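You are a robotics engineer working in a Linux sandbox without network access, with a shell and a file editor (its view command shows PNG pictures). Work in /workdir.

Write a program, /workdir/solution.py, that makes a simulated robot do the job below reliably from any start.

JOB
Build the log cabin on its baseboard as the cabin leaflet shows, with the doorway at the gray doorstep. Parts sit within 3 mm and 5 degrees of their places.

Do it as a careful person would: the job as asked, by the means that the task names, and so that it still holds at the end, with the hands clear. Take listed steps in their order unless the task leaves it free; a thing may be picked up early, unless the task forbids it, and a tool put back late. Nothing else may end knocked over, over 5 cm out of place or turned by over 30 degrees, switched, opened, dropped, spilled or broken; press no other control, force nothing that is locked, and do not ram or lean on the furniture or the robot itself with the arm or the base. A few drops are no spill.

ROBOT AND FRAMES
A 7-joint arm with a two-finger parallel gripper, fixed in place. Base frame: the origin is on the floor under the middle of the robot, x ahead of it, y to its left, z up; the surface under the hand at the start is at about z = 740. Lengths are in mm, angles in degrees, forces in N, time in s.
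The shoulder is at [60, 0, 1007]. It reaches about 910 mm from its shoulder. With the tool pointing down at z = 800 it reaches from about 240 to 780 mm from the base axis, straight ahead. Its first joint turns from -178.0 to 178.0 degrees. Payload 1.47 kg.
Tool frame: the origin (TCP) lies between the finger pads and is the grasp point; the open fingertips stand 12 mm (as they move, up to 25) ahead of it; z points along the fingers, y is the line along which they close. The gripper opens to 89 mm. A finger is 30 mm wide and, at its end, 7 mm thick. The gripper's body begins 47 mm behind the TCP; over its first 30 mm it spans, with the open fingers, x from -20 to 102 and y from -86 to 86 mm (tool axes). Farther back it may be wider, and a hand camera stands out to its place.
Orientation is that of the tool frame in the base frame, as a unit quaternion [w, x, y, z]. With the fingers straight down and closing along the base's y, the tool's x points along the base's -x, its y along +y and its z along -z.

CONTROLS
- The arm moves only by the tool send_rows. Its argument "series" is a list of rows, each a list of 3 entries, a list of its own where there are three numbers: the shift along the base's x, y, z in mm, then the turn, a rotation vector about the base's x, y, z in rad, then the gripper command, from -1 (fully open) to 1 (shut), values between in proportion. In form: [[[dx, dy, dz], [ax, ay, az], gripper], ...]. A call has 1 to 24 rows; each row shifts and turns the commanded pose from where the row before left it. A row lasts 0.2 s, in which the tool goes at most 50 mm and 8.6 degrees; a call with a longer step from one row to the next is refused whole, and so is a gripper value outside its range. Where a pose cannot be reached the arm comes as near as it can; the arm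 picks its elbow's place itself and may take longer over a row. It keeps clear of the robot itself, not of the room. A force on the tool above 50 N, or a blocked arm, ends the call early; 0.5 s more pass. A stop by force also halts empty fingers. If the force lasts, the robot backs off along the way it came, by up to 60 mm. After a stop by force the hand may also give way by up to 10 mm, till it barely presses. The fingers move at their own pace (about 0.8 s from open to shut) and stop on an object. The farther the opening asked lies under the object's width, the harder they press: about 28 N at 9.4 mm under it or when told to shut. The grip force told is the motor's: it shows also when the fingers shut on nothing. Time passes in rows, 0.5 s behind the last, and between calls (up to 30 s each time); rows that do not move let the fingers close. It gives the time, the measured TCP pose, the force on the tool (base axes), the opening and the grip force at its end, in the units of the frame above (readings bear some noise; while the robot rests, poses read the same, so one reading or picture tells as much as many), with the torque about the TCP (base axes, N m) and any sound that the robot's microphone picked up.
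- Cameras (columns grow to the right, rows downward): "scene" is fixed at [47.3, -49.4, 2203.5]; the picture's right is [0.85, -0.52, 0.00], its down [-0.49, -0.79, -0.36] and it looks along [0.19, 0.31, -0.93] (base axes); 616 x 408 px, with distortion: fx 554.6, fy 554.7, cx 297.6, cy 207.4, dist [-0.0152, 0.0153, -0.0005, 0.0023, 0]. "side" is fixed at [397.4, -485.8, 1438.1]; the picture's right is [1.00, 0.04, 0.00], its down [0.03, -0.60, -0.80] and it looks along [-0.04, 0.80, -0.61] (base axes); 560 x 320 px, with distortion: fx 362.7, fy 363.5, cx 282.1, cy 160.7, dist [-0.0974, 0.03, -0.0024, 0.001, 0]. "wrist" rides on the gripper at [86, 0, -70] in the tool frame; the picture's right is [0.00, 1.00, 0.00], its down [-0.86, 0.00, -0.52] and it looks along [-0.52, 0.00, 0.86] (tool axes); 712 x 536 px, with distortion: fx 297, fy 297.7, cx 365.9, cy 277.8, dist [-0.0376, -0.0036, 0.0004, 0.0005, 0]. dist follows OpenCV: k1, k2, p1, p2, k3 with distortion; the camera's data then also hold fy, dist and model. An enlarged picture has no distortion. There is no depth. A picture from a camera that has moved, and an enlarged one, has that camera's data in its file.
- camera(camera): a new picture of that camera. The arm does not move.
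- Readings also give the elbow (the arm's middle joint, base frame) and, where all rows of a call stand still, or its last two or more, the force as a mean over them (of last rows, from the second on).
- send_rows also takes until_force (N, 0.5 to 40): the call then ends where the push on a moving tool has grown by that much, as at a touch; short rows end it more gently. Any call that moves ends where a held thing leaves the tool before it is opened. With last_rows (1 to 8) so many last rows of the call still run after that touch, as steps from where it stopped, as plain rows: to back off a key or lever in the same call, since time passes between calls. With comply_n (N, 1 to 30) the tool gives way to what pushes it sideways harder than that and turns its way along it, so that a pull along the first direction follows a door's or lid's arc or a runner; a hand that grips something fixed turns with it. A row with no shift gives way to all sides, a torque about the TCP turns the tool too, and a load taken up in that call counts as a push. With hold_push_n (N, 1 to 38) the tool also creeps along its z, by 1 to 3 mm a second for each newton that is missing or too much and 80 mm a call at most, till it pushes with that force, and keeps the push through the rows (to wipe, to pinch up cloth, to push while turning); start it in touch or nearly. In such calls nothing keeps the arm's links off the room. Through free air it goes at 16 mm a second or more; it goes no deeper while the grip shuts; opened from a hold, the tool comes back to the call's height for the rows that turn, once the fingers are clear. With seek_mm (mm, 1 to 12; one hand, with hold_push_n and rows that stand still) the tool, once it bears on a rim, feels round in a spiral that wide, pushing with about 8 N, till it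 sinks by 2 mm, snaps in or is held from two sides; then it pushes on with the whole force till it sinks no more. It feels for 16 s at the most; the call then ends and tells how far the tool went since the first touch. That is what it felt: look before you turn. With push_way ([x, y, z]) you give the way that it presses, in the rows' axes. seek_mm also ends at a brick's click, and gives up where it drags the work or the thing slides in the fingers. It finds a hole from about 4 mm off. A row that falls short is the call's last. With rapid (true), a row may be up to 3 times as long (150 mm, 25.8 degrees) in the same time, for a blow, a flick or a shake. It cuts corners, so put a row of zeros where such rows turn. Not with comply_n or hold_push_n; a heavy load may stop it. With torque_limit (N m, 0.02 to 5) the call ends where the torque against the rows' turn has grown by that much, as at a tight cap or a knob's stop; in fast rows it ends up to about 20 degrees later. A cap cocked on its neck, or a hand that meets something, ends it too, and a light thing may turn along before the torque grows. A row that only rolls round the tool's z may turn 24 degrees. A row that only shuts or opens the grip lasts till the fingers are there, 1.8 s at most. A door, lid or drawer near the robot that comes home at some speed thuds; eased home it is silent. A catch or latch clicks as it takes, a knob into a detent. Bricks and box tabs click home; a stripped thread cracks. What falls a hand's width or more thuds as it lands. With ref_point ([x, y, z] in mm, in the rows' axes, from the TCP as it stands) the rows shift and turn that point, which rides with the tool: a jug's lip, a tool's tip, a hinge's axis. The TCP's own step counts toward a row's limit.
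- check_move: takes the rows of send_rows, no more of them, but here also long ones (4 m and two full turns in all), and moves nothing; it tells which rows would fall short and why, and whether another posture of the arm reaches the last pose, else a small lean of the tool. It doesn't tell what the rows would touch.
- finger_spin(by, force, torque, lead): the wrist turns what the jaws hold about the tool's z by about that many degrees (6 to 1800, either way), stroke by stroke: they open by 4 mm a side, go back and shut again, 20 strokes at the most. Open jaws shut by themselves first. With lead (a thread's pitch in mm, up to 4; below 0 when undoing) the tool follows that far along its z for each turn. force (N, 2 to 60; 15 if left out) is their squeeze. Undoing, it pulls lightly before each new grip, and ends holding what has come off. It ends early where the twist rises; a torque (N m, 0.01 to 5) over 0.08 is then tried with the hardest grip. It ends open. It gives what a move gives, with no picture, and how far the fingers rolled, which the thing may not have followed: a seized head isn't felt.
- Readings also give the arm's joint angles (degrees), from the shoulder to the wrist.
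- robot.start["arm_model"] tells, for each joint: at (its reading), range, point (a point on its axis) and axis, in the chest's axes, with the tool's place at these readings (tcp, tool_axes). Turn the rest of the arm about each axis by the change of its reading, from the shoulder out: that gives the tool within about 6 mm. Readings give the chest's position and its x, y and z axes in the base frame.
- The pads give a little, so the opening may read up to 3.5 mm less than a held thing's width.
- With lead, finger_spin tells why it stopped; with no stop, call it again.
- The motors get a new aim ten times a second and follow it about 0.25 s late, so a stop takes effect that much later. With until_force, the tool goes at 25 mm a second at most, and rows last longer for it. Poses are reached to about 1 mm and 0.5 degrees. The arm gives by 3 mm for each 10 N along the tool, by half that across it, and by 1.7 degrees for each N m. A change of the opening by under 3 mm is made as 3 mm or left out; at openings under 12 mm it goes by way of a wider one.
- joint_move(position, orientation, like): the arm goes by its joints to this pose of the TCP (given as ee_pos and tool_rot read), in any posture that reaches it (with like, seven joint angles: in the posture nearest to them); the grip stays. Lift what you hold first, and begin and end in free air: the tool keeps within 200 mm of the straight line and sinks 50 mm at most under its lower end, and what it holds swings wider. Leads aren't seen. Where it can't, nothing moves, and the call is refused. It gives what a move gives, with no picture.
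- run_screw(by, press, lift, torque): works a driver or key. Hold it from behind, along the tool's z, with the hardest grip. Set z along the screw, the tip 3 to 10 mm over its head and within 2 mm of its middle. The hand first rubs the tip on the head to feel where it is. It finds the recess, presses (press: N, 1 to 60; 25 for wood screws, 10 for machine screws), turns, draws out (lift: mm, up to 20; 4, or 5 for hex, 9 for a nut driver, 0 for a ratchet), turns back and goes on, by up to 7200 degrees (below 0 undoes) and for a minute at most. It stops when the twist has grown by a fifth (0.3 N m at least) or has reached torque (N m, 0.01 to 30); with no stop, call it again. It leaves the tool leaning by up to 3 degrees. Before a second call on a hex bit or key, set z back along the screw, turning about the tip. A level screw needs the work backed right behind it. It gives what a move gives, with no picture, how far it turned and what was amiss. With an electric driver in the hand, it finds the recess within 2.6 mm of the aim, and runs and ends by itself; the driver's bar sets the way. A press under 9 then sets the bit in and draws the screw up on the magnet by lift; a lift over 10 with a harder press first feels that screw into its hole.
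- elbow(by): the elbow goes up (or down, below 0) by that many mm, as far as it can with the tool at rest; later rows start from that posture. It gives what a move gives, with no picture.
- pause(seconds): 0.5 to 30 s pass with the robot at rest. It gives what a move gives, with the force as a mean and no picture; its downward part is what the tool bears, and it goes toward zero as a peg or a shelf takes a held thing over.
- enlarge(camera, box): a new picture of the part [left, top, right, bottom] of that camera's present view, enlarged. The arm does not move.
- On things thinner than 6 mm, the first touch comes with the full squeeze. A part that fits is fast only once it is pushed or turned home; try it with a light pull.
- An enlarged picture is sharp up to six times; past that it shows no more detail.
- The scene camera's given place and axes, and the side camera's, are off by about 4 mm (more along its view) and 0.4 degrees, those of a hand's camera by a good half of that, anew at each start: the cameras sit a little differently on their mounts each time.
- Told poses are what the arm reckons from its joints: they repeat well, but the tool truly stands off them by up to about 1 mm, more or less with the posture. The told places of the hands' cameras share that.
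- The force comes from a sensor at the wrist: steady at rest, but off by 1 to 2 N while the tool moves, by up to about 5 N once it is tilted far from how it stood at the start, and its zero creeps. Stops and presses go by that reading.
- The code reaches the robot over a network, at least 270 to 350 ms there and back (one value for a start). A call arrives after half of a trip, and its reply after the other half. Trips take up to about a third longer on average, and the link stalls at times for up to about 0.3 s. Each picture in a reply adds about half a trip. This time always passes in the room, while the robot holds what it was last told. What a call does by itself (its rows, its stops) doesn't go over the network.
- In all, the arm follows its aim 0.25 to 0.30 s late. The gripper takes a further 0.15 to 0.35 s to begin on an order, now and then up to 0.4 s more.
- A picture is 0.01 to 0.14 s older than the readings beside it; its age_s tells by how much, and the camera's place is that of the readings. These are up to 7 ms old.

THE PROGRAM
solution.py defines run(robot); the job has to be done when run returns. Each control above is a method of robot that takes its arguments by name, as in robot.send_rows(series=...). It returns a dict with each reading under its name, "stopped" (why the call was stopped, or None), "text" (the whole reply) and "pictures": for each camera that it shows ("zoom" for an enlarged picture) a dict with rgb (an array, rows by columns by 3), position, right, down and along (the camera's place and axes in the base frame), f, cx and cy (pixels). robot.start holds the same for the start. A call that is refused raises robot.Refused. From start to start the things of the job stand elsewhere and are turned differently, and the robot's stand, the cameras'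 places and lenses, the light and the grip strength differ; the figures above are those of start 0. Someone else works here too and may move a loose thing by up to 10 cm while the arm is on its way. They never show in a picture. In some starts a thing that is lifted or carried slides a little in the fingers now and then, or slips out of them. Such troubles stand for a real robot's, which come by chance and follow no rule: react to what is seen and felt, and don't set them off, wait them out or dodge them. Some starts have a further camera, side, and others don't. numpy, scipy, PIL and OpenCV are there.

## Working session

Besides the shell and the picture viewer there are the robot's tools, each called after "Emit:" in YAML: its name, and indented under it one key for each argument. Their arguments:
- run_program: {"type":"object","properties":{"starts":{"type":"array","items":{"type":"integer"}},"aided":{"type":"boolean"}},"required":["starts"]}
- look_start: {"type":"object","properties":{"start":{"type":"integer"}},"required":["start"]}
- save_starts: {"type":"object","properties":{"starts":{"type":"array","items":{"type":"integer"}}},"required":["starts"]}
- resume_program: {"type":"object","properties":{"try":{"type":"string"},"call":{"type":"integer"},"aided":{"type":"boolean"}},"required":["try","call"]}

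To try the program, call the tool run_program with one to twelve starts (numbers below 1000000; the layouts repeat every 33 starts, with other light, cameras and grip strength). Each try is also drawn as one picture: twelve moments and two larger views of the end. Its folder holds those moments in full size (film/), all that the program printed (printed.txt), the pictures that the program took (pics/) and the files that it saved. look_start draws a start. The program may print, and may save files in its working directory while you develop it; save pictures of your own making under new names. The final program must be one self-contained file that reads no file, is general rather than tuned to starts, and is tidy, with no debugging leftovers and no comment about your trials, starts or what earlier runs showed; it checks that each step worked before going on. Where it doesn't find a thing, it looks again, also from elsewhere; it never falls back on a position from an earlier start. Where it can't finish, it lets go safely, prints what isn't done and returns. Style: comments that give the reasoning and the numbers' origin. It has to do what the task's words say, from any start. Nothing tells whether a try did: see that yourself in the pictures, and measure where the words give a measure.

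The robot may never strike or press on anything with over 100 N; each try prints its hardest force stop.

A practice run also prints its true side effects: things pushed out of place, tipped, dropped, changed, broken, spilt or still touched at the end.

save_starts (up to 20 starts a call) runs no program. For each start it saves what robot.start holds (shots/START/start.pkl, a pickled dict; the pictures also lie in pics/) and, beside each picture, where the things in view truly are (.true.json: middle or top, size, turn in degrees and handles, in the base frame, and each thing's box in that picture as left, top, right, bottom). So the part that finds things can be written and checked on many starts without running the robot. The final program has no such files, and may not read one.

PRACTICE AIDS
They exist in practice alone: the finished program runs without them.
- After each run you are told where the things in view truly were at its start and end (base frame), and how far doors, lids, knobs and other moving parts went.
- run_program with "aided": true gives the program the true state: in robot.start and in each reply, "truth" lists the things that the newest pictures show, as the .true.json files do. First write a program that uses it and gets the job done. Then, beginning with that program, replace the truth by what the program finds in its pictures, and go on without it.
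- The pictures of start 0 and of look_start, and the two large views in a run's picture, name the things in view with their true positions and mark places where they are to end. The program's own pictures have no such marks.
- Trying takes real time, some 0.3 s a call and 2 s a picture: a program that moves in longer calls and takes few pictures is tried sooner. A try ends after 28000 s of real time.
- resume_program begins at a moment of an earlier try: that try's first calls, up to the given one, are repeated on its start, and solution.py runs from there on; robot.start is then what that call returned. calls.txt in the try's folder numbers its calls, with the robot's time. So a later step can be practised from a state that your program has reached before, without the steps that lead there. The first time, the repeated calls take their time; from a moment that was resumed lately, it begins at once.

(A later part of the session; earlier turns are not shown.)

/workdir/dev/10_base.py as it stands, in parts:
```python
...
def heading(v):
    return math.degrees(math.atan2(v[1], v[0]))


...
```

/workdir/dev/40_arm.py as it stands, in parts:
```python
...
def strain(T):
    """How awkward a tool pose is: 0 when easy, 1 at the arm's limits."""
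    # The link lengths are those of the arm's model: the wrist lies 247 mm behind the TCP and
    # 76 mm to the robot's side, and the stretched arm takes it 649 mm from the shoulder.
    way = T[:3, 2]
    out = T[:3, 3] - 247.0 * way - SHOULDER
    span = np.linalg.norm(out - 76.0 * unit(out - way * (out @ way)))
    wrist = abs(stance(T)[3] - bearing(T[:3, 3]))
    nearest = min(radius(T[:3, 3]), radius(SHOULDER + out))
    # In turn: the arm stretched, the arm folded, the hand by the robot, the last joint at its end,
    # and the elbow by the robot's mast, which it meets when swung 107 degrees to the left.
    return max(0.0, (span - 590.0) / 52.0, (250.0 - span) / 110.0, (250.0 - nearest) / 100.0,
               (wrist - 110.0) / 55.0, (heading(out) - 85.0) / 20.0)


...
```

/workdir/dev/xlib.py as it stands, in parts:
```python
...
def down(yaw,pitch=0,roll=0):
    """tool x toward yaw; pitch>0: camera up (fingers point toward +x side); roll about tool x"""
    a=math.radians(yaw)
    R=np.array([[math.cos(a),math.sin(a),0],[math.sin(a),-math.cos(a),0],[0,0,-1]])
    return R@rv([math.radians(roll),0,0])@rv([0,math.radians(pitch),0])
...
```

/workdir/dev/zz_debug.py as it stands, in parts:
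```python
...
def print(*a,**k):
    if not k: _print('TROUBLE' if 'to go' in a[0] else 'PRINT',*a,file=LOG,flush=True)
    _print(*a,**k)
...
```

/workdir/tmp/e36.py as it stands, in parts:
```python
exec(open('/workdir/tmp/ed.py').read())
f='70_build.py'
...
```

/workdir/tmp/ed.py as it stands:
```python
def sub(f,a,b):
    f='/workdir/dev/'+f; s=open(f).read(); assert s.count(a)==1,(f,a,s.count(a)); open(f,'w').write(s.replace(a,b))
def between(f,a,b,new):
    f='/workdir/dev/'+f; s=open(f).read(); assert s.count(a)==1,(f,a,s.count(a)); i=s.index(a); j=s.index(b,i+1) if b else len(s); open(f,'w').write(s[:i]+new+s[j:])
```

```bash
cd /workdir; cat dev/70_build.py
```

```text
# ---------------------------------------------------------------- handling the parts

def surroundings(body, spare):
    low, high = body.shape.low - spare, body.shape.high + spare
    return carry(body.T, box(low[0], high[0], low[1], high[1], low[2], high[2]))


class Handler(Scout):
    """Picks parts up, sets them down and pushes them."""

    def __init__(self, robot):
        super().__init__(robot)
        self.width = 0.0           # the opening with which the held part was taken
        self.used = []             # where parts were set down since the last one went to its seat

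    def pick(self, grip, skew=3.0):
        """Takes a part up. It may be `skew` mm wider between the pads than when it lies square."""
        body, arm = grip.body, self.arm
        arm.grip(grip.opening)
        self.travel(grip.T @ shift(z=-HOVER))
        # A last look, as someone may have moved the part while the arm was on its way.
        seen = body.T
        view = self.shot(surroundings(body, 30))
        dark = np.median(view.sample(view.project(body.points[None])[0]).max(2)) < 25
        fit_along(body, [view], SLIDING, self.world.cabin + self.world.loose, shift(*body.middle))
        if dark and body.match < 0.45:
            body.T = seen                          # the hand's own shadow hides it
        elif body.match < 0.25 or abs(body.points - carry(seen, body.shape.points)).max() > 5:
            body.T = seen
            raise Trouble(f"the {body.name} isn't where it was seen")
        T = grip.T
        self.world.misses.append(T)                # till the part is seen to come along
        self.go(T @ shift(z=-28))
        self.go(T, step=4.0, until_force=5)
        arm.grip(0.0)
        if not 0.45 * grip.width < arm.opening < grip.opening - 3.5:
            raise Trouble(f"the fingers shut to {arm.opening:.0f} mm on the {body.name}")
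        self.world.loose.remove(body)
        self.held, self.hold, self.width, body.aloft = body, grip.hold, arm.opening, True
        # The part may be caught under another, so the first of the way is felt.
        self.go(T @ shift(z=-8), step=4.0, until_force=8)
        self.go(T @ shift(z=-HOVER), step=15.0)
        self.check_hold()
        self.world.misses.pop()
        # The pads give, so that the opening may read up to 3.5 mm less than the width.
        if not -4.2 < self.width - grip.width < skew:
            raise Trouble(f"the {body.name} has turned between the pads")

    def check_hold(self):
        if self.arm.opening < self.width - 4:
            raise Trouble(f"the {self.held.name} slipped out")

    def let_go(self, spare=8.0):
        """Opens the fingers a little. The part counts as loose where the hand had it."""
        body, self.held = self.held, None
        body.T, body.aloft = self.arm.pose @ self.hold, False
        self.world.loose.append(body)
        self.arm.grip(min(FULL_OPEN, self.width + spare + 1))
        return body

    def withdraw(self):
        """Draws the fingers straight back; over the back slope the arm's reach cuts that short."""
        ways = [self.arm.aim @ shift(z=-back) for back in (HOVER, 40, 30, 22)]
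        self.go(self.arm.aim @ shift(z=-8), step=8.0)
        self.go(next((T for T in ways if strain(T) < 0.97), ways[-1]))

    def put(self, spots):
        """Sets the held part down on the first of the spots that suits the hand; gives its pose.

        A spot that has just been used has led nowhere, and is passed over. If none is left, it
        will do, and the fingers may touch down before the part, which then sinks the last bit.
        """
        world, hand = self.world, hand_points(round(self.width + 11))
        for pose, lift, ease, used in ((pose, *lax) for lax in ((3, 0.8, self.used), (12, 0.95, ()))
                                       for pose in spots(world, self.held)):
            T = pose @ inv(self.hold)
            way = [shift(z=lift) @ T @ shift(z=-back) for back in (0, 20, HOVER)]
            if all(math.dist(pose[:3, 3], spot) > 25 for spot in used) and all(
                    strain(P) < ease and world.clearance(carry(P, hand), (), 2) > 1.3 for P in way):
                break
        else:
            raise Trouble(f"there is no room to set the {self.held.name} down")
        self.used.append(pose[:3, 3])
        self.travel(shift(z=30) @ T)
        self.check_hold()
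        # A part that has slid in the fingers may land early.
        if not self.arm.move(shift(z=8) @ T, step=4.0, until_force=4):
            self.arm.move(shift(z=-6) @ T, step=1.5, until_force=4)
        self.check_hold()
        self.let_go(10.0)
        self.arm.settle()
        self.withdraw()
        return pose

    def shove(self, start, *way):
        """Pushes with the shut fingers from a tool pose through further ones."""
        self.arm.grip(0.0)
        self.travel(start @ shift(z=-HOVER))
        self.go(start @ shift(z=-25))
        self.go(start, step=4.0, until_force=5)
        self.arm.move(*way, step=2.5, until_force=6)
        self.go(shift(*10 * unit((start - way[-1])[:3, 3])) @ self.arm.aim, step=4.0)
        self.withdraw()

    def drag(self, start, end):
        """Presses lightly on a part with the shut fingers, whose pads take it along."""
        self.arm.grip(0.0)
        self.travel(start @ shift(z=-HOVER))
        self.go(start @ shift(z=-15))
        if self.arm.move(shift(z=-9) @ start, step=1.5, until_force=3):
            self.arm.move(shift(*(end - start)[:3, 3]) @ self.arm.aim, step=2.5, hold_push_n=5)
        self.arm.move(self.arm.aim @ shift(z=-15), step=8.0)
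        self.arm.settle(1.0)                       # holding the push has shifted the commanded pose
        self.withdraw()

    def free_hand(self):
        """Backs off after a step has failed, and sets down what the hand still holds."""
        arm = self.arm
        arm.settle()
        if self.held and arm.opening < self.width - 4:
            self.held = None
        if not self.held and arm.asked == 0 and arm.opening > 4:
            arm.grip(min(FULL_OPEN, arm.opening + 9))
        if self.room(arm.pose, enough=20.0) < 20:
            arm.move(arm.aim @ shift(z=-40), step=5.0, until_force=15)
        if self.world.cabin_lost:
            self.world.relocate(self.survey(self.world.table))
        if self.held:
            self.put(free_spots)


# ---------------------------------------------------------------- building

def share_of_tolerance(off):
    """A misfit as a share of the 3 mm and 5 degrees that the job allows."""
    return max(np.linalg.norm(off[:3]) / 3.0, np.linalg.norm(off[3:]) / 5.0)


class Builder(Handler):
    """Sets the parts into the cabin, one seat after the other."""

    def __init__(self, robot):
        super().__init__(robot)
        self.checked = True        # whether the cabin was looked at since it may have been jogged
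        self.settings = collections.Counter()      # how often a part was let go in each seat

    def find_cabin(self, views, trust=1.0):
        """Measures where the cabin stands. Its height is known by touch.

        Only the baseboard is fitted, as walls that have drifted would draw the fit along.
        """
        world, before = self.world, self.world.base.T
        fit([world.base], views, [3, 3, 0.01, 0.01, 0.01, 0.7],
            world.placed + world.loose + [self.held] * bool(self.held), (4, 2, 1.2))
        seen, world.base.T = world.base.T, before
        if world.cabin_lost:
            raise Trouble("the baseboard isn't where it was seen")
        moved = np.linalg.norm((seen - before)[:3, 3]) > 2.5       # more than a picture can err
        world.move_cabin(seen if moved else blend(before, seen, trust))

    def line_up(self, pose):
        """Measures the held part and the cabin in one picture; gives the tool's pose for seating.

        For that a part is held beside its wall, and a slat past the roof's end, so that it
        stands out against other colours.
        """
        world, body = self.world, self.held
        place = world.base.T @ pose
        T = place @ inv(self.hold)
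        axis, gap, away = (0, 32, T[:3, 0]) if body.kind == "slat" else (
            1, 38, (place - world.base.T)[:3, 3])
        aside = gap * unit(place[:3, axis] * [1, 1, 0]) * np.sign(place[:3, axis] @ away)
        self.travel(eased(shift(*aside + 70 * UP) @ T))
        self.check_hold()
        view = self.shot(carry(self.arm.aim, box(-20, 130, -85, 85, 80, 80)))
        self.check_hold()
        body.T = view.tool @ self.hold
        # One slanting view errs by some 0.5 mm, nearly as much as the arm, so it counts in part.
        self.find_cabin([view], 0.6)
        # The pads leave the part free only to slide and swivel between them.
        give, pads = 0.3 if body.kind == "slat" else 1.0, view.tool @ shift(z=15)
        before = body.T
        fit_along(body, [view], [5, 0.5, give, 0.2, 1.5 * give, 0.3], world.cabin, pads)
        self.hold = inv(view.tool) @ body.T
        # One picture can't well tell a large slide from a swivel. A new grip settles that.
        if body.match < 0.3 or abs(twist(inv(pads) @ body.T @ inv(before) @ pads)).max() > 3:
            raise Trouble(f"the {body.name} has slid in the fingers")
        # The blur round a part's end makes it seem 0.4 mm farther ahead than it is.
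        return world.base.T @ pose @ inv(self.hold) @ shift(x=0.4)

    def set_in(self, seat, pose):
        """Lowers the held part into its seat, and lets go once it has sunk all the way."""
        # The notches have 0.7 mm of play, which adds up from course to course. The first try aims
        # halfway to where the notches below were seen, and later ones by that play to each side.
        drift = self.world.drift_under(seat)
        for share, along, across in ((0.5, 0, 0), (1, 0, 0), (1, 0.7, 0), (1, -0.7, 0),
                                     (1, 0, 0.7), (1, 0, -0.7)):
            aim = shift(*share * drift) @ pose @ shift(along, across)
            T = self.line_up(aim)
            up = (self.world.base.T @ pose)[:3, 2] * np.sign(pose[2, 2])
            self.go(shift(*APPROACH * up) @ T, step=25.0)
            if self.arm.move(shift(*13 * up) @ T, step=5.0, until_force=6):
                raise Trouble(f"something is in the way of the {seat.name}")
            # A slat isn't pressed down, which would twist it out of the fingers.
            depth = 0 if seat.kind == "slat" else 4
            touched = self.arm.move(shift(*-depth * up) @ T, step=1.2, until_force=4)
            self.check_hold()
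            # A log whose notch has missed stays 4.9 mm high, or half that on its round shoulder.
            if (self.arm.pose - T)[:3, 3] @ up < 2.0 and (touched or not depth):
                if depth:
                    self.draw_to(T[:3, 3] + self.world.base.T[:3, :3] @ (pose - aim)[:3, 3])
                self.settings[seat] += 1
                self.used.clear()
                body = self.let_go()
                self.withdraw()
                return body
            self.go(shift(*26 * up) @ T, step=10.0)
        raise Trouble(f"the {seat.name} doesn't go in")

    def draw_to(self, point):
        """Draws a part that has sunk in sideways to its true place; the wall below follows."""
        way = (point - self.arm.pose[:3, 3]) * [1, 1, 0]
        if np.linalg.norm(way) > 0.5:
            self.go(shift(*way) @ self.arm.aim, step=2.0)

    def misfit(self, body, seat):
        """Looks at a part in the cabin; gives how far it is off its seat, along its own axes."""
        world = self.world
        views = self.look_across(body)
        self.find_cabin(views)
        place = min((world.base.T @ seat.T @ twin for twin in TWINS[seat.kind]),
                    key=lambda T: np.linalg.norm(T - body.T))
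        body.T = place
        if seat.kind == "slat":
            fit_along(body, views, [3, 3, 3, 3, 2, 2], world.cabin, None)
        else:
            fit([body], views, [3, 3, 3, 0.3, 2, 2], world.cabin, (5, 2.5, 1.2))
        if body.match < 0.4:
            raise Trouble(f"the {seat.name} isn't to be seen in its seat")
        return twist(inv(place) @ body.T)

    def accept(self, body, seat, strict=False):
        """Counts the part as built in if it is seen in its seat, after a nudge if need be."""
        world = self.world
        off = self.misfit(body, seat)
        for past in (0, 1, 2):
            ways = list(nudges(world, body, seat, past))
            if not ways or share_of_tolerance(off * [0, 1, 1, 1, 1, 1]) > 1.5:
                break
            for way in ways:
                self.shove(*way)
            off = self.misfit(body, seat)
        body.error = share_of_tolerance(off)
        # The measurement is good to about 0.5 mm, so a strict look keeps that in hand. A slat that
        # lies flat against its stop would gain nothing by being set anew.
        if body.error > (1.5 if seat.kind == "slat" else 0.83 if strict else 1.0):
            return False
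        world.loose.remove(body)
        world.placed.append(body)
        body.seat = seat
        if seat.kind != "slat":
            body.drift = (inv(world.base.T) @ body.T - seat.T)[:3, 3] * [1, 1, 0]
            body.T = world.base.T @ seat.T
        return True

    def check_cabin(self):
        """Looks again at the parts that may have been jogged. Those amiss count as loose again."""
        for body in self.world.topmost:
            self.accept(self.world.unseat(body), body.seat)
        self.checked = True

    def prepare(self, body):
        """Does the next thing that is needed before a part can be taken for its seat."""
        world = self.world
        grip = any_grip(world, body)
        way = None if grip else freeing(world, body)
        if not (grip or way) and world.on_base(body) and world.placed:
            # It has fallen where the walls shut it in, so the newest part comes off again.
            return self.prepare(world.unseat(world.placed[-1]))
        if way:
            (self.drag if way[0] else self.shove)(*way[1:])
        elif not grip:
            raise Trouble(f"the {body.name} can't be gripped")
        elif body.upright:
            self.pick(grip)
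            self.put(free_spots)
        else:
            self.pick(grip)
            pose = self.put(ledge_spots)
            if body.kind == "gable":
                self.shove(*righting(pose))

    def advance(self):
        """Fills the next seat, or does one thing that is needed first."""
        world = self.world
        # Whatever lies loose on the baseboard or on other parts is in the way, and goes first.
        strays = [body for body in world.loose if world.on_base(body) and world.vacant]
        if not (strays or self.checked):
            return self.check_cabin()
        seat = world.vacant[0]
        parts = strays or [body for body in world.loose if body.kind == seat.kind]
        if not parts:
            raise Trouble(f"no {NAMES[seat.kind]} is to be seen")
        body = self.examine(min(parts, key=lambda part: (
            not world.raised(part), not part.upright, radius(part.middle))))
        if body.kind != seat.kind or len(strays) > 1:
            return self.prepare(body)
        strict = self.settings[seat] < 2
        if strays and is_near(world, body, seat) and self.accept(body, seat, strict):
            return None
        for grip in grips(world, body, for_seating=True) if body.upright else ():
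            pose = seating(world, seat, grip) if is_free(world, grip) else None
            if pose is not None:
                self.pick(grip, skew=0.8)
                self.checked &= len(world.vacant) > 1      # the whole roof gets a last look
                return self.accept(self.set_in(seat, pose), seat, strict)
        return self.prepare(body)

    def recover(self, again):
        """Frees the hand after a trouble, and makes the map good if there is reason to doubt it."""
        self.free_hand()
        if self.world.missing:
            self.checked = False                   # a part may have fallen on the cabin
        if self.world.missing or self.world.surplus or again:
            self.take_stock()

    def build(self):
        """Works through the seats, with a bounded number of tries for each."""
        rounds, troubles = collections.Counter(), collections.Counter()
        shaken = False
        while self.undone or not self.checked:
            stage = len(self.undone)
            rounds[stage] += 1
            if rounds[stage] > 30 or troubles[stage] > 9:
                return
            try:
                if not self.mapped:
                    self.map_table()
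                elif shaken:
                    self.recover(troubles[stage] > 1)
                shaken = False
                self.advance()
            except (Trouble, self.robot.Refused) as trouble:
                print(f"With {stage} parts to go: {trouble}.")
                troubles[stage] += 1
                shaken = True

    @property
    def undone(self):
        return self.world.vacant if self.mapped else SEATS

    def retire(self):
        """Leaves the hand empty and high over the table."""
        arm = self.arm
        with contextlib.suppress(Trouble, self.robot.Refused):
            if self.held:
                self.free_hand()
        if self.held:
            # No free spot was to be had, so the part goes down where the hand is.
            arm.move(shift(z=TABLE_Z - arm.aim[2, 3]) @ arm.aim, step=5.0, until_force=4)
            self.let_go()
        arm.move(eased(shift(z=max(0.0, HIGH - arm.aim[2, 3])) @ arm.aim))


def run(robot):
    builder = Builder(robot)
    try:
        builder.build()
    finally:
        builder.retire()
    faults = [f"the {seat.name} isn't in" for seat in builder.undone]
    if builder.mapped:
        faults += [f"the {body.seat.name} is off its place" for body in builder.world.placed
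                   if body.error > 1]
    if not (faults or builder.checked):
        faults = ["the roof didn't get its last look"]
    print("Not done: " + "; ".join(faults) + "." if faults else
          "The cabin is built; each part was seen in its seat.")
```

```bash
cd /workdir; cat dev/50_scout.py; cat dev/10_base.py; cat tmp/t44.py; cat dev/mk.sh
```

```text
# ---------------------------------------------------------------- getting about and looking

SIGHT = unit([-0.19, 0.0, 0.98])   # the middle of what the hand's camera sees past the fingers
HIGH = 1040.0                      # with the tool this high, nothing on the table is in the way


class Trouble(Exception):
    """A step didn't work out. The message says how."""


def aimed(target, distance, yaw, sight):
    """The tool pose from which the hand's camera sees the target along that sight line."""
    T = upright_hand(yaw)
    now = T[:3, :3] @ SIGHT
    T = turn(*unit(np.cross(now, sight)) * angle_between(now, sight)) @ T
    return shift(*target - distance * sight - carry(T, EYE[:3, 3])) @ T


def vantages(target, distance, yaw, sight):
    """Reachable tool poses for seeing the target, from the wished one to ever less alike."""
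    changes = itertools.product((0, -30, 30, -60, 60), range(0, 61, 10), range(0, 360, 30),
                                (0, 50, 100, 170, 250))
    for swing, tilt, way, more in sorted(changes, key=lambda c: abs(c[0]) / 3 + c[1] + c[3] / 5):
        line = turn(*tilt * level(way))[:3, :3] @ sight
        if line[2] < -0.55 and (tilt or not way):
            T = aimed(target, distance + more, yaw + swing, line)
            if strain(T) < 0.85:
                yield T


def eased(T):
    """The pose, drawn in toward the robot or out from it as far as the arm's reach asks."""
    way = level(bearing(T[:3, 3]))
    poses = [shift(*gap * way) @ T for gap in sorted(range(-200, 201, 20), key=abs)]
    return min(poses, key=lambda pose: round(max(0.8, strain(pose)), 2))


class Scout:
    """Moves the hand about the table without touching anything, and keeps the map of it."""

    def __init__(self, robot):
        self.robot, self.arm = robot, Arm(robot)
        self.lens = View(robot.start["pictures"]["wrist"])
        self.mount, self.cast = np.eye(4), np.zeros(2)
        self.world, self.mapped = None, False
        self.surveys = 0
        self.held, self.hold = None, None      # the part in the hand, and its pose in the tool's

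    def room(self, T, opening=None, skip=(), enough=15.0):
        """How far the hand, with what it holds, stays from everything when the tool is at T."""
        points = hand_points(round(self.arm.opening if opening is None else opening))
        if self.held:
            points = np.vstack([points, carry(self.hold, self.held.shape.at[::4])])
        return self.world.clearance(carry(T, points), skip, enough)

    def way_to(self, goal):
        """The lowest free way to the goal: up, across (or in a bow round the robot) and down."""
        start = self.arm.aim
        if self.world is None:
            return shift(z=max(0.0, HIGH - start[2, 3])) @ start, goal
        wished = min(self.room(start), self.room(goal)) - 2
        ease = max(0.97, strain(start), strain(goal)) + 0.02
        middle = posed((self.arm.stance + stance(goal)) / 2)
        wide = shift(*(450 - radius(middle[:3, 3])) * level(bearing(middle[:3, 3]))) @ middle
        ways = [[goal]]
        for height in np.arange(min(start[2, 3], goal[2, 3]), HIGH + 100, 25.0):
            a, b, c, d = (eased(shift(z=max(0.0, height - T[2, 3])) @ T)
                          for T in (start, middle, wide, goal))
            ways += [[a, d, goal], [a, b, d, goal], [a, c, d, goal]]
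        for margin, way in itertools.product((wished, min(wished, 2.5)), ways):
            poses = self.arm.path(way, step=15.0, swing=6.0)
            if all(strain(T) < ease for T in poses) and all(self.room(T) > margin for T in poses):
                return way
        raise Trouble("there is no free way for the hand")

    def travel(self, goal):
        """Goes there in free air. Where its joints must swing far, the arm needs a second go."""
        arm = self.arm
        for attempt, pace in enumerate((1.0, 0.6, 0.6, 0.4, 0.4)):
            stop = arm.move(*self.way_to(goal), step=48.0 * pace, swing=8.0 * pace)
            if stop not in (None, SHORT):
                break
            arm.raise_elbow()
            if not stop and (arm.winding < 70 or attempt > 1):
                return
            if arm.winding >= 70 or attempt == 2:
                self.straighten()
        raise Trouble(stop)

    def straighten(self):
        """Resets the arm's posture. A move by the joints may sink by 50 mm, so the hand goes up."""
        arm = self.arm
        ahead = min(bearing(arm.aim[:3, 3]), 85.0)
        rest = shift(*SHOULDER[:2], HIGH + 40) @ turn(z=ahead) @ shift(x=530) @ upright_hand(0)
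        stop = arm.move(*self.way_to(rest))
        if stop not in (None, SHORT):
            raise Trouble(stop)
        if arm.pose[2, 3] > HIGH - 80:
            arm.unwind(rest)

    def go(self, *goals, **options):
        stop = self.arm.move(*goals, **options)
        if stop:
            raise Trouble(stop)

    def shot(self, points):
        """An enlarged picture of the points and their surroundings from where the hand is."""
        self.arm.settle()
        self.lens.T = self.arm.pose @ EYE
        pixels = self.lens.project(points)[0]
        # Outside these bounds the picture shows only the hand or is blurred by the lens.
        low = np.clip(pixels.min(0), [60, 0], [560, 280])
        high = np.clip(pixels.max(0), low + 100, [660, 380])
        picture = self.robot.enlarge(camera="wrist", box=[int(c) for c in (*low, *high)])
        view = View(picture["pictures"]["zoom"], self.arm.opening, self.mount, self.cast)
        self.arm.agree_with(view)
        return view

    def look(self, target, span, distance, yaw, sight):
        """A picture of all within `span` of the target, from as near the wished place as may be."""
        for T in vantages(target, distance, yaw, sight):
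            if self.room(T, enough=25.0) >= 25.0 if self.world else T[2, 3] >= HIGH:
                self.travel(T)
                return self.shot(target + [span * level(angle) for angle in range(0, 360, 30)])
        raise Trouble("there is no place to look from")

    def look_across(self, body, spare=45.0):
        """Two pictures of a part, 20 degrees to either side of it, which gives its height."""
        across = 0.36 * level(heading(body.T[:3, 0]) + 90)
        across *= np.sign(across @ (body.middle - self.arm.pose[:3, 3]) + 1e-6)
        length = body.size[0]
        return [self.look(body.middle, length / 2 + spare, 170 + 0.6 * length,
                          bearing(body.middle), unit(side * across - UP)) for side in (1, -1)]

    def find_table(self):
        """Finds the table with the fixed camera; if that fails, the hand's camera looks round."""
        scene = View(self.robot.camera(camera="scene")["pictures"]["scene"])
        scene.cast = colour_cast([scene])
        table, views = find_table([scene]), []
        here = self.arm.pose[:3, 3]
        for swing, tilt in itertools.product((-100, -50, 0, 50, 100), (20, 55)):
            if table is None:
                yaw = bearing(here) + swing
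                self.travel(eased(shift(*here[:2], HIGH + 100) @ turn(*tilt * level(yaw - 90))
                                  @ upright_hand(yaw)))
                self.arm.settle()
                picture = self.robot.camera(camera="wrist")["pictures"]["wrist"]
                views.append(View(picture, FULL_OPEN))
        if views:
            table = find_table(self.balance(views))
        if table is None:
            raise Trouble("the table isn't to be seen")
        return table

    def balance(self, views):
        self.cast = colour_cast(views)
        for view in views:
            view.cast = self.cast
        return views

    def survey(self, table):
        """Pictures of the table's front part in two rows, which overlap by half.

        Each new survey looks from other places than the last.
        """
        sight = unit(0.2 * min(self.surveys, 1) * level(137.0 * self.surveys) - UP)
        self.surveys += 1
        side = np.sign(carry(inv(table), self.arm.pose[:3, 3])[0] + 1e-6)
        spots = [(side * way * u, depth - TABLE[1] / 2, 10.0)
                 for way, depth in ((1, 110), (-1, 300)) for u in (460, 230, 0, -230, -460)]
        return [self.look(spot, 270.0, 400.0, heading(table[:3, 1]), sight)
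                for spot in carry(table, spots)]

    def look_round(self):
        """Pictures of the cabin from above and from four sides, each time from other ones."""
        middle = carry(self.world.base.T, [0, 0, 40])
        ahead, swing = heading(self.world.table[:3, 1]), 34.0 * self.surveys % 90 - 45
        self.surveys += 1
        sights = [unit(slant * level(ahead + swing + way) - UP)
                  for slant, way in ((0.5, 90), (0.5, 0), (0.5, -90), (0.4, 180), (0, 0))]
        return [self.look(middle, 170.0, 290.0, ahead, sight) for sight in sights]

    def map_table(self):
        """Makes the map, and calibrates the hand's camera on the baseboard."""
        self.world, self.mount = None, np.eye(4)
        table = self.find_table()
        views = self.balance(self.survey(table))
        table = next(T for T in (find_table(views), table) if T is not None)
        base = find_base(views, table)
        if base is None:
            raise Trouble("the baseboard isn't to be seen")
        self.world = World(views, table, base)
        self.world.discover(views)
        # Seen from all round, the baseboard tells how the camera sits on the hand,
        # except for how high; a touch between the sills supplies that.
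        ahead = heading(table[:3, 1])
        for swing, tilt, way in ((0, 25, 180), (0, 20, 0), (75, 22, 150), (75, 12, -90),
                                 (-75, 12, 90), (-75, 22, 210)):
            sight = -unit(UP + math.tan(math.radians(tilt)) * level(ahead + way))
            views.append(self.look(base.T[:3, 3], 170.0, 270.0, ahead + swing, sight))
        fit([base], views, [4, 4, 4, 0.1, 0.1, 1], self.world.loose)
        base.T = shift(z=self.feel(base.T) - base.T[2, 3]) @ base.T
        self.mount = fit([base], views, [4, 4, 0.2, 0.1, 0.1, 1], self.world.loose, (4, 2, 1.5),
                         mount_slack=[3, 3, 3, 0.4, 0.4, 0.4])
        if base.match < 0.6:
            raise Trouble("the pictures of the baseboard don't agree")
        self.world = World(views, table, base)
        self.world.discover(views)
        self.world.infer_rails()
        self.mapped = True

    def feel(self, spot):
        """The height at which the shut fingers touch down on a spot of the baseboard."""
        self.arm.grip(0.0)
        T = min((spot @ shift(z=tip_ahead(0)) @ upright_hand(yaw) for yaw in (0, 180)), key=strain)
        self.travel(shift(z=40) @ T)
        self.go(shift(z=14) @ T)
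        touched = self.arm.move(shift(z=-10) @ T, step=2.0, until_force=3.5)
        height = self.arm.pose[2, 3] - tip_ahead(0)
        self.go(shift(z=50) @ T)
        if not touched or abs(height - TABLE_Z - BASE_H) > 4:
            raise Trouble("the fingers didn't meet the baseboard")
        return height

    def examine(self, body):
        """Looks at a loose part closely and tells anew what lies there."""
        world, views, middle = self.world, self.look_across(body), body.middle
        fallen = world.on_base(body) or world.raised(body)
        world.loose.remove(body)
        if fallen and world.confirm(body, views):
            return body
        for new in world.revise(views, middle):
            if new.kind == body.kind and np.linalg.norm(new.middle - middle) < 25:
                return new
        raise Trouble(f"the {body.name} isn't where it was seen")

    def take_stock(self):
        """Surveys the table anew, and searches for the parts that are then still missing."""
        world = self.world
        views = self.survey(world.table)
        world.start_afresh(views)
        for first in (True, False):
            if not (world.missing or first and world.surplus):
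                return
            views += self.look_round()
            # Of a kind that there are too many of, some may be pieces of the missing part.
            world.loose = [body for body in world.loose if body.kind not in world.surplus
                           or body.match > 0.6 and not (world.on_base(body) or world.raised(body))]
            for kind in list(world.missing.elements()):
                world.search(views, kind)
            world.discover(views)

"""Builds the log cabin of the leaflet on its baseboard.

The hand's camera maps the table, and each part's pose is found by fitting a
model of its edges to pictures. A part that lies on its side is first turned
upright. Just above its seat the held part and the cabin are measured in one
picture, so that the errors of the camera's mount and of the arm cancel. Each
part is looked at again once it is let go. Lengths are in mm, angles in degrees.
"""
import collections
import contextlib
import functools
import itertools
import math

import cv2
import numpy as np
from numpy.linalg import inv
from scipy.ndimage import map_coordinates
from scipy.spatial import ConvexHull
from scipy.spatial.transform import Rotation


# ---------------------------------------------------------------- geometry

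UP = np.array([0.0, 0.0, 1.0])


def unit(v):
    v = np.asarray(v, float)
    return v / np.linalg.norm(v, axis=-1, keepdims=True).clip(1e-12)


def wrap(angle):
    return (angle + 180.0) % 360.0 - 180.0


def heading(v):
    return math.degrees(math.atan2(v[1], v[0]))


def level(angle):
    """The level unit vector with that heading."""
    return np.array([math.cos(math.radians(angle)), math.sin(math.radians(angle)), 0.0])


def shift(x=0.0, y=0.0, z=0.0):
    T = np.eye(4)
    T[:3, 3] = x, y, z
    return T


def turn(x=0.0, y=0.0, z=0.0):
    """The pose for a rotation vector in degrees."""
    T = np.eye(4)
    T[:3, :3] = cv2.Rodrigues(np.radians([x, y, z], dtype=float))[0]
    return T


def frame(axes, origin):
    T = shift(*origin)
    T[:3, :3] = axes
    return T


def carry(T, points):
    return np.asarray(points, float) @ T[:3, :3].T + T[:3, 3]


def twist(T):
    """Shift and rotation vector (degrees) of a pose, as six numbers."""
    return np.r_[T[:3, 3], Rotation.from_matrix(T[:3, :3]).as_rotvec(degrees=True)]


def untwist(v):
    return shift(*v[:3]) @ turn(*v[3:])


def blend(a, b, share):
    """The pose that lies that share of the way from a to b."""
    return a @ untwist(share * twist(inv(a) @ b))


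def angle_between(a, b):
    return math.degrees(math.acos(float(np.clip(unit(a) @ unit(b), -1, 1))))


# way_to Monte-Carlo over survey and look-round vantages
exec(open('/workdir/dev/load.py').read())
import sys
class FA(Arm):
    def __init__(s,T): s.aim=T; s.readings={'opening':40.,'joint angles':[0]*7}
    @property
    def stance(s): return stance(s.aim)
class FS(Scout):
    def __init__(s,w): s.world=w; s.held=None; s.surveys=1; s.arm=FA(shift(450,0,1060)@upright_hand(0)); s.bad=0; s.n=0; s.arm.__class__.pose=property(lambda a:a.aim)
    def travel(s,T):
        s.n+=1
        try: way=s.way_to(T)
        except Trouble:
            s.bad+=1; print('  no way',stance(s.arm.aim).round(),'%.2f r%.0f'%(strain(s.arm.aim),radius(s.arm.aim[:3,3])),stance(T).round(),'%.2f r%.0f'%(strain(T),radius(T[:3,3])))
        s.arm.aim=T
    def shot(s,p): return None
for run in sys.argv[1:]:
    f=sorted(glob.glob('runs/%s/s*.pkl'%run))[-3]; s=FS(world_of(f))
    for k in range(8): s.survey(s.world.table); s.look_round() if k%2 else None
    print(run,s.n,s.bad)
#!/bin/bash
# usage: mk.sh [extra files] -> solution.py
cd /workdir && cat dev/[0-9][0-9]_*.py "$@" > solution.py
```

```bash
cd /workdir; python3 - <<'E'
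exec(open('/workdir/tmp/ed.py').read())
sub('40_arm.py','''    # In turn: the arm stretched, the arm folded, the hand by the robot, the last joint at its end,
    # and the elbow by the robot's mast, which it meets when swung 107 degrees to the left.
    return max(0.0, (span - 590.0) / 52.0, (250.0 - span) / 110.0, (250.0 - nearest) / 100.0,
               (wrist - 110.0) / 55.0, (heading(out) - 85.0) / 20.0)
''','''    # Swung 107 degrees to the left, the elbow has to dodge the robot's mast. That is done for a
    # part that lies there, but not for a mere look or to set a part down.
    mast = min(0.9, (heading(out) - 85.0) / 19.0)
    # In turn: the arm stretched, the arm folded, the hand by the robot, the last joint at its end.
    return max(0.0, (span - 590.0) / 52.0, (250.0 - span) / 110.0, (250.0 - nearest) / 100.0,
               (wrist - 110.0) / 55.0, mast)
''')
sub('70_build.py','''        for pose, lift, ease, used in ((pose, *lax) for lax in ((3, 0.8, self.used), (12, 0.95, ()))
                                       for pose in spots(world, self.held)):
''','''        demands = (3, 0.8, self.used), (12, 0.95, ())
        for pose, lift, ease, used in ((pose, *demand) for demand in demands
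                                       for pose in spots(world, self.held)):
''')
E
awk 'length>100{print FILENAME": "FNR}' dev/[0-9]*.py; (time python3 tmp/t58.py 036_start19) 2>&1; python3 tmp/t44.py 041_start71
```

```text
036_start19 end bearing 101 r 656 seat lean 0 views apart 29
036_start19 end bearing 102 r 746 seat lean 20 views apart 21
-600 ['b115 r811 g-gggg', 'b111 r833 g-gggg', 'b107 r864 --gggg', 'b103 r899 ---gg-']
-560 ['b114 r774 gggggg', 'b110 r797 gggggg', 'b106 r829 --gggg', 'b102 r865 --gggg']
-520 ['b113 r736 gggggg', 'b109 r761 gggggg', 'b104 r794 gggggg', 'b100 r832 --gggg']
-480 ['b112 r699 gggggg', 'b108 r725 gggggg', 'b103 r760 gggggg', 'b99 r800 gggggg']

real	1m3.435s
user	1m3.497s
sys	0m0.052s
041_start71 100 0
```

```bash
cd /workdir; python3 - <<'E'
exec(open('/workdir/tmp/ed.py').read())
sub('70_build.py','''            except (Trouble, self.robot.Refused) as trouble:
                print(f"With {stage} parts to go: {trouble}.")
''','''            except (Trouble, self.robot.Refused, ValueError, cv2.error) as trouble:
                # The last two come from fits to pictures that show next to nothing.
                print(f"With {stage} parts to go: {trouble}.")
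''')
E
cat dev/zz_debug.py | head -130; dev/mk.sh dev/zz_debug.py; python3 -c "import ast;ast.parse(open('solution.py').read())"; cp -r dev bak/dev_044
```

```text
# ======================= DEV ONLY
import pickle, time, traceback
np.set_printoptions(precision=1,suppress=True,linewidth=200)
LOG=open('log.txt','w')
def say(*a):
    print(*a,file=LOG,flush=True)
def desc(b):
    T=b.T; return '%s %s yaw %.1f pitch %.1f roll %.1f m %.2f'%(b.kind,b.middle.round(1),heading(T[:3,0]),math.degrees(math.asin(np.clip(T[2,0],-1,1))),math.degrees(math.atan2(T[2,1],T[2,2])),b.match)
def overlay(view,bodies,others=(),s=1.0,gam=0.7):
    im=cv2.resize((255*(view.rgb.clip(0,255)/255)**gam).astype('u1'),None,fx=s,fy=s,interpolation=cv2.INTER_CUBIC)
    for b in bodies:
        e=Edges(b,view,list(bodies)+list(others),1.5)
        if not e.count: continue
        g,w=e.pull(np.zeros(e.count),0.4)
        for u,ww,su in zip(view.project(e.at)[0],w,e.sure):
            c=((0,255,0) if su else (0,255,255)) if ww>.4 else ((255,0,0) if su else (255,0,255))
            cv2.circle(im,tuple(int(x) for x in ((u+.5)*s-.5)*16),16,c,-1,cv2.LINE_AA,4)
    return im
class Counting:
    def __init__(s,r): s.r=r; s.n=0; s.start=r.start; s.Refused=r.Refused; s.last=r.start; s.pics={}
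    def __getattr__(s,k):
        f=getattr(s.r,k)
        def g(**kw):
            s.n+=1; j0=s.last.get('joint angles'); out=f(**kw); s.last=out
            if out.get('stopped') and 'as much as was asked' not in out['stopped']: say('   !',s.n,k,out['stopped'],out.get('contact_force'))
            if k=='send_rows' and VERBOSE: say(s.n,out['text'][:VERBOSE])
            if k=='joint_move': say('   unwind',s.n,j0,out['joint angles'],out['text'][:60])
            if 'sound' in out and out['sound']: say('   sound',s.n,out['sound'])
            return out
        return g
def wrap_method(cls,name,after):
    f=getattr(cls,name)
    def g(self,*a,**k):
        r=f(self,*a,**k); after(self,r,*a,**k); return r
    setattr(cls,name,g)
def state(self):
    w=self.world; pk=lambda L:[(b.kind,b.T,b.shape.points if b.kind=='lump' else None) for b in L]
    return dict(n=self.robot.n,mount=self.mount,cast=self.cast,bias=self.arm.bias,aim=self.arm.aim,asked=self.arm.asked,table=w.table,base=w.base.T,
        placed=pk(w.placed),seats=[SEATS.index(b.seat) for b in w.placed],loose=pk(w.loose),boards=pk(w.boards),lumps=pk(w.lumps),rails=pk(w.rails),drifts=[b.drift for b in w.placed],lens=(self.lens.f,self.lens.centre))
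def world_of(S):
    w=World.__new__(World); w.table=S['table']; w.base=Body('base',S['base']); w.misses=[]; w.grid=Grid(w.table @ shift(z=4), *TABLE / 2 - 12, 3.0)
    for k in ('placed','loose','boards','lumps','rails'): setattr(w,k,[Body(a,T,None if P is None else Shape([('table',P)])) for a,T,P in S.get(k,[])])
    for b,d in zip(w.placed,S.get('drifts',[])): b.drift=d
    for b,k in zip(w.placed,S.get('seats',range(20))): b.seat=SEATS[k]
    w.base.match=1
    return w
def revive(robot,S):
    global RESUMED; RESUMED=1
    self=Builder.__new__(Builder); robot.n=S['n']; self.robot=robot
    a=self.arm=Arm.__new__(Arm); a.robot=robot; a.readings=robot.start; a.bias=S['bias']; a.aim=S['aim'] if np.linalg.norm((a.pose-S['aim'])[:3,3])<3 else a.pose; a.asked=S['asked']
    self.lens=View.__new__(View); self.lens.f,self.lens.centre=S['lens']
    self.mount,self.cast,self.world,self.held,self.hold=S['mount'],S['cast'],world_of(S),None,None
    self.surveys=1; self.used=[]; self.mapped=True; self.checked=True; self.settings=collections.Counter()
    return self
VERBOSE=0; RESUME=None; TEST=None
def a_shot(self,v,*a): v.n=self.robot.n; self.views=getattr(self,'views',[])[-3:]+[v]
wrap_method(Scout,'shot',a_shot)
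def a_map(self,r):
    w=self.world; say(self.robot.n,'map',desc(w.base),'mount',twist(self.mount).round(2).tolist(),'tz %.1f'%w.table[2,3],'boards',len(w.boards),'lumps',len(w.lumps),'rails',len(w.rails),{k:sum(b.kind==k for b in w.loose) for k in TWINS})
wrap_method(Scout,'map_table',a_map)
wrap_method(Scout,'examine',lambda s,r,b:say(s.robot.n,' examine',desc(r)))
wrap_method(Handler,'pick',lambda s,r,g,**k:say(s.robot.n,' pick',desc(g.body),'hold',twist(g.hold@turn(x=180))[:3],'lean %.0f'%angle_between(g.T[:3,2],-UP),'open %.1f -> %.1f'%(g.opening,s.arm.opening)))
wrap_method(Handler,'put',lambda s,r,p:say(s.robot.n,' put',desc(s.world.loose[-1])))
wrap_method(Handler,'shove',lambda s,r,a,*b:say(s.robot.n,' shove',a[:3,3],b[-1][:3,3]))
_stock=Scout.take_stock
def take_stock(self):
    pickle.dump(state(self),open('k%04d.pkl'%self.robot.n,'wb')); say(self.robot.n,' stock: missing',dict(self.world.missing),'surplus',dict(self.world.surplus))
    _stock(self); w=self.world
    say(self.robot.n,' stock done: missing',dict(w.missing),'surplus',dict(w.surplus),[desc(b) for b in w.loose if w.on_base(b) or w.raised(b)])
Scout.take_stock=take_stock
_send=Arm.send
def send(self,poses,**k):
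    j0=self.readings['joint angles']; s0=self.stance
    r=_send(self,poses,**k)
    if r and 'short' in r: say('   short: from',s0,j0,'\n   to',stance(poses[-1]),'strain %.2f'%max(map(strain,poses)),'\n   at',self.stance,self.readings['joint angles'],self.readings['contact_force'])
    if r and 'left the tool' in r: say('   SLIP at',self.pose[:3,3],'t %.1f'%self.readings['clock'],'since grip %.1f'%(self.readings['clock']-getattr(self,'tgrip',0)),'opening',self.opening)
    if k.get('until_force')==4 and getattr(self,'target',None) is not None:
        say('   h %.1f'%(self.pose-self.target)[2,3],bool(r)); self.target=None
    return r
Arm.send=send
def a_grip(s,r,o):
    if o==0: s.tgrip=s.readings['clock']
wrap_method(Arm,'grip',a_grip)
_line_up=Builder.line_up
def line_up(self,*a):
    h,b,n=self.hold,self.world.base.T,getattr(self,'views',[None])[-1]
    try:
        self.arm.target=_line_up(self,*a); return self.arm.target
    finally:
        if self.held and self.views[-1] is not n:
            say(self.robot.n,' line_up dhold',twist(shift(z=-15)@self.hold@inv(h)@shift(z=15)).round(2).tolist(),'m %.2f'%self.held.match,'dbase',twist(inv(b)@self.world.base.T)[[0,1,5]].round(2).tolist(),'m %.2f'%self.world.base.match)
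            v=self.views[-1]; self.held.T=v.tool@self.hold
            cv2.imwrite('o%04d.jpg'%v.n,overlay(v,self.world.cabin+[self.held])[...,::-1])
Builder.line_up=line_up
def a_mis(s,r,b,seat):
    d=twist(inv(s.world.base.T@seat.T)@min((b.T@t for t in TWINS[b.kind]),key=lambda T:np.linalg.norm(T-s.world.base.T@seat.T)))
    say(s.robot.n,'==',seat.name,'off %.2f'%share_of_tolerance(r),d,'m %.2f'%b.match,'t %.0f'%s.arm.readings['clock'])
    for v in s.views[-2:]: cv2.imwrite('o%04d.jpg'%v.n,overlay(v,[b],s.world.cabin)[...,::-1])
wrap_method(Builder,'misfit',a_mis)
_advance=Builder.advance
def advance(self):
    pickle.dump(state(self),open('s%04d.pkl'%self.robot.n,'wb')); say(self.robot.n,'fetch',self.undone[0].name if self.undone else 'nothing')
    return _advance(self)
Builder.advance=advance
_print=print
def print(*a,**k):
    if not k: _print('TROUBLE' if 'to go' in a[0] else 'PRINT',*a,file=LOG,flush=True)
    _print(*a,**k)
_run=run
def run(robot):
    try:
        if RESUME:
            import base64; b=revive(Counting(robot),pickle.loads(base64.b64decode(RESUME)))
            if TEST: TEST(b)
            else: b.build(); b.retire(); say('undone',[s.name for s in b.undone])
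        elif TEST:
            b=Builder(Counting(robot)); b.map_table(); pickle.dump(state(b),open('s%04d.pkl'%b.robot.n,'wb')); TEST(b)
        else: _run(Counting(robot))
        say('END')
    except Exception: say(traceback.format_exc()); print(traceback.format_exc()[-200:])
wrap_method(Handler,'drag',lambda s,r,a,b:say(s.robot.n,' drag',a[:3,3],b[:3,3],s.arm.readings['text'][:0]))
```

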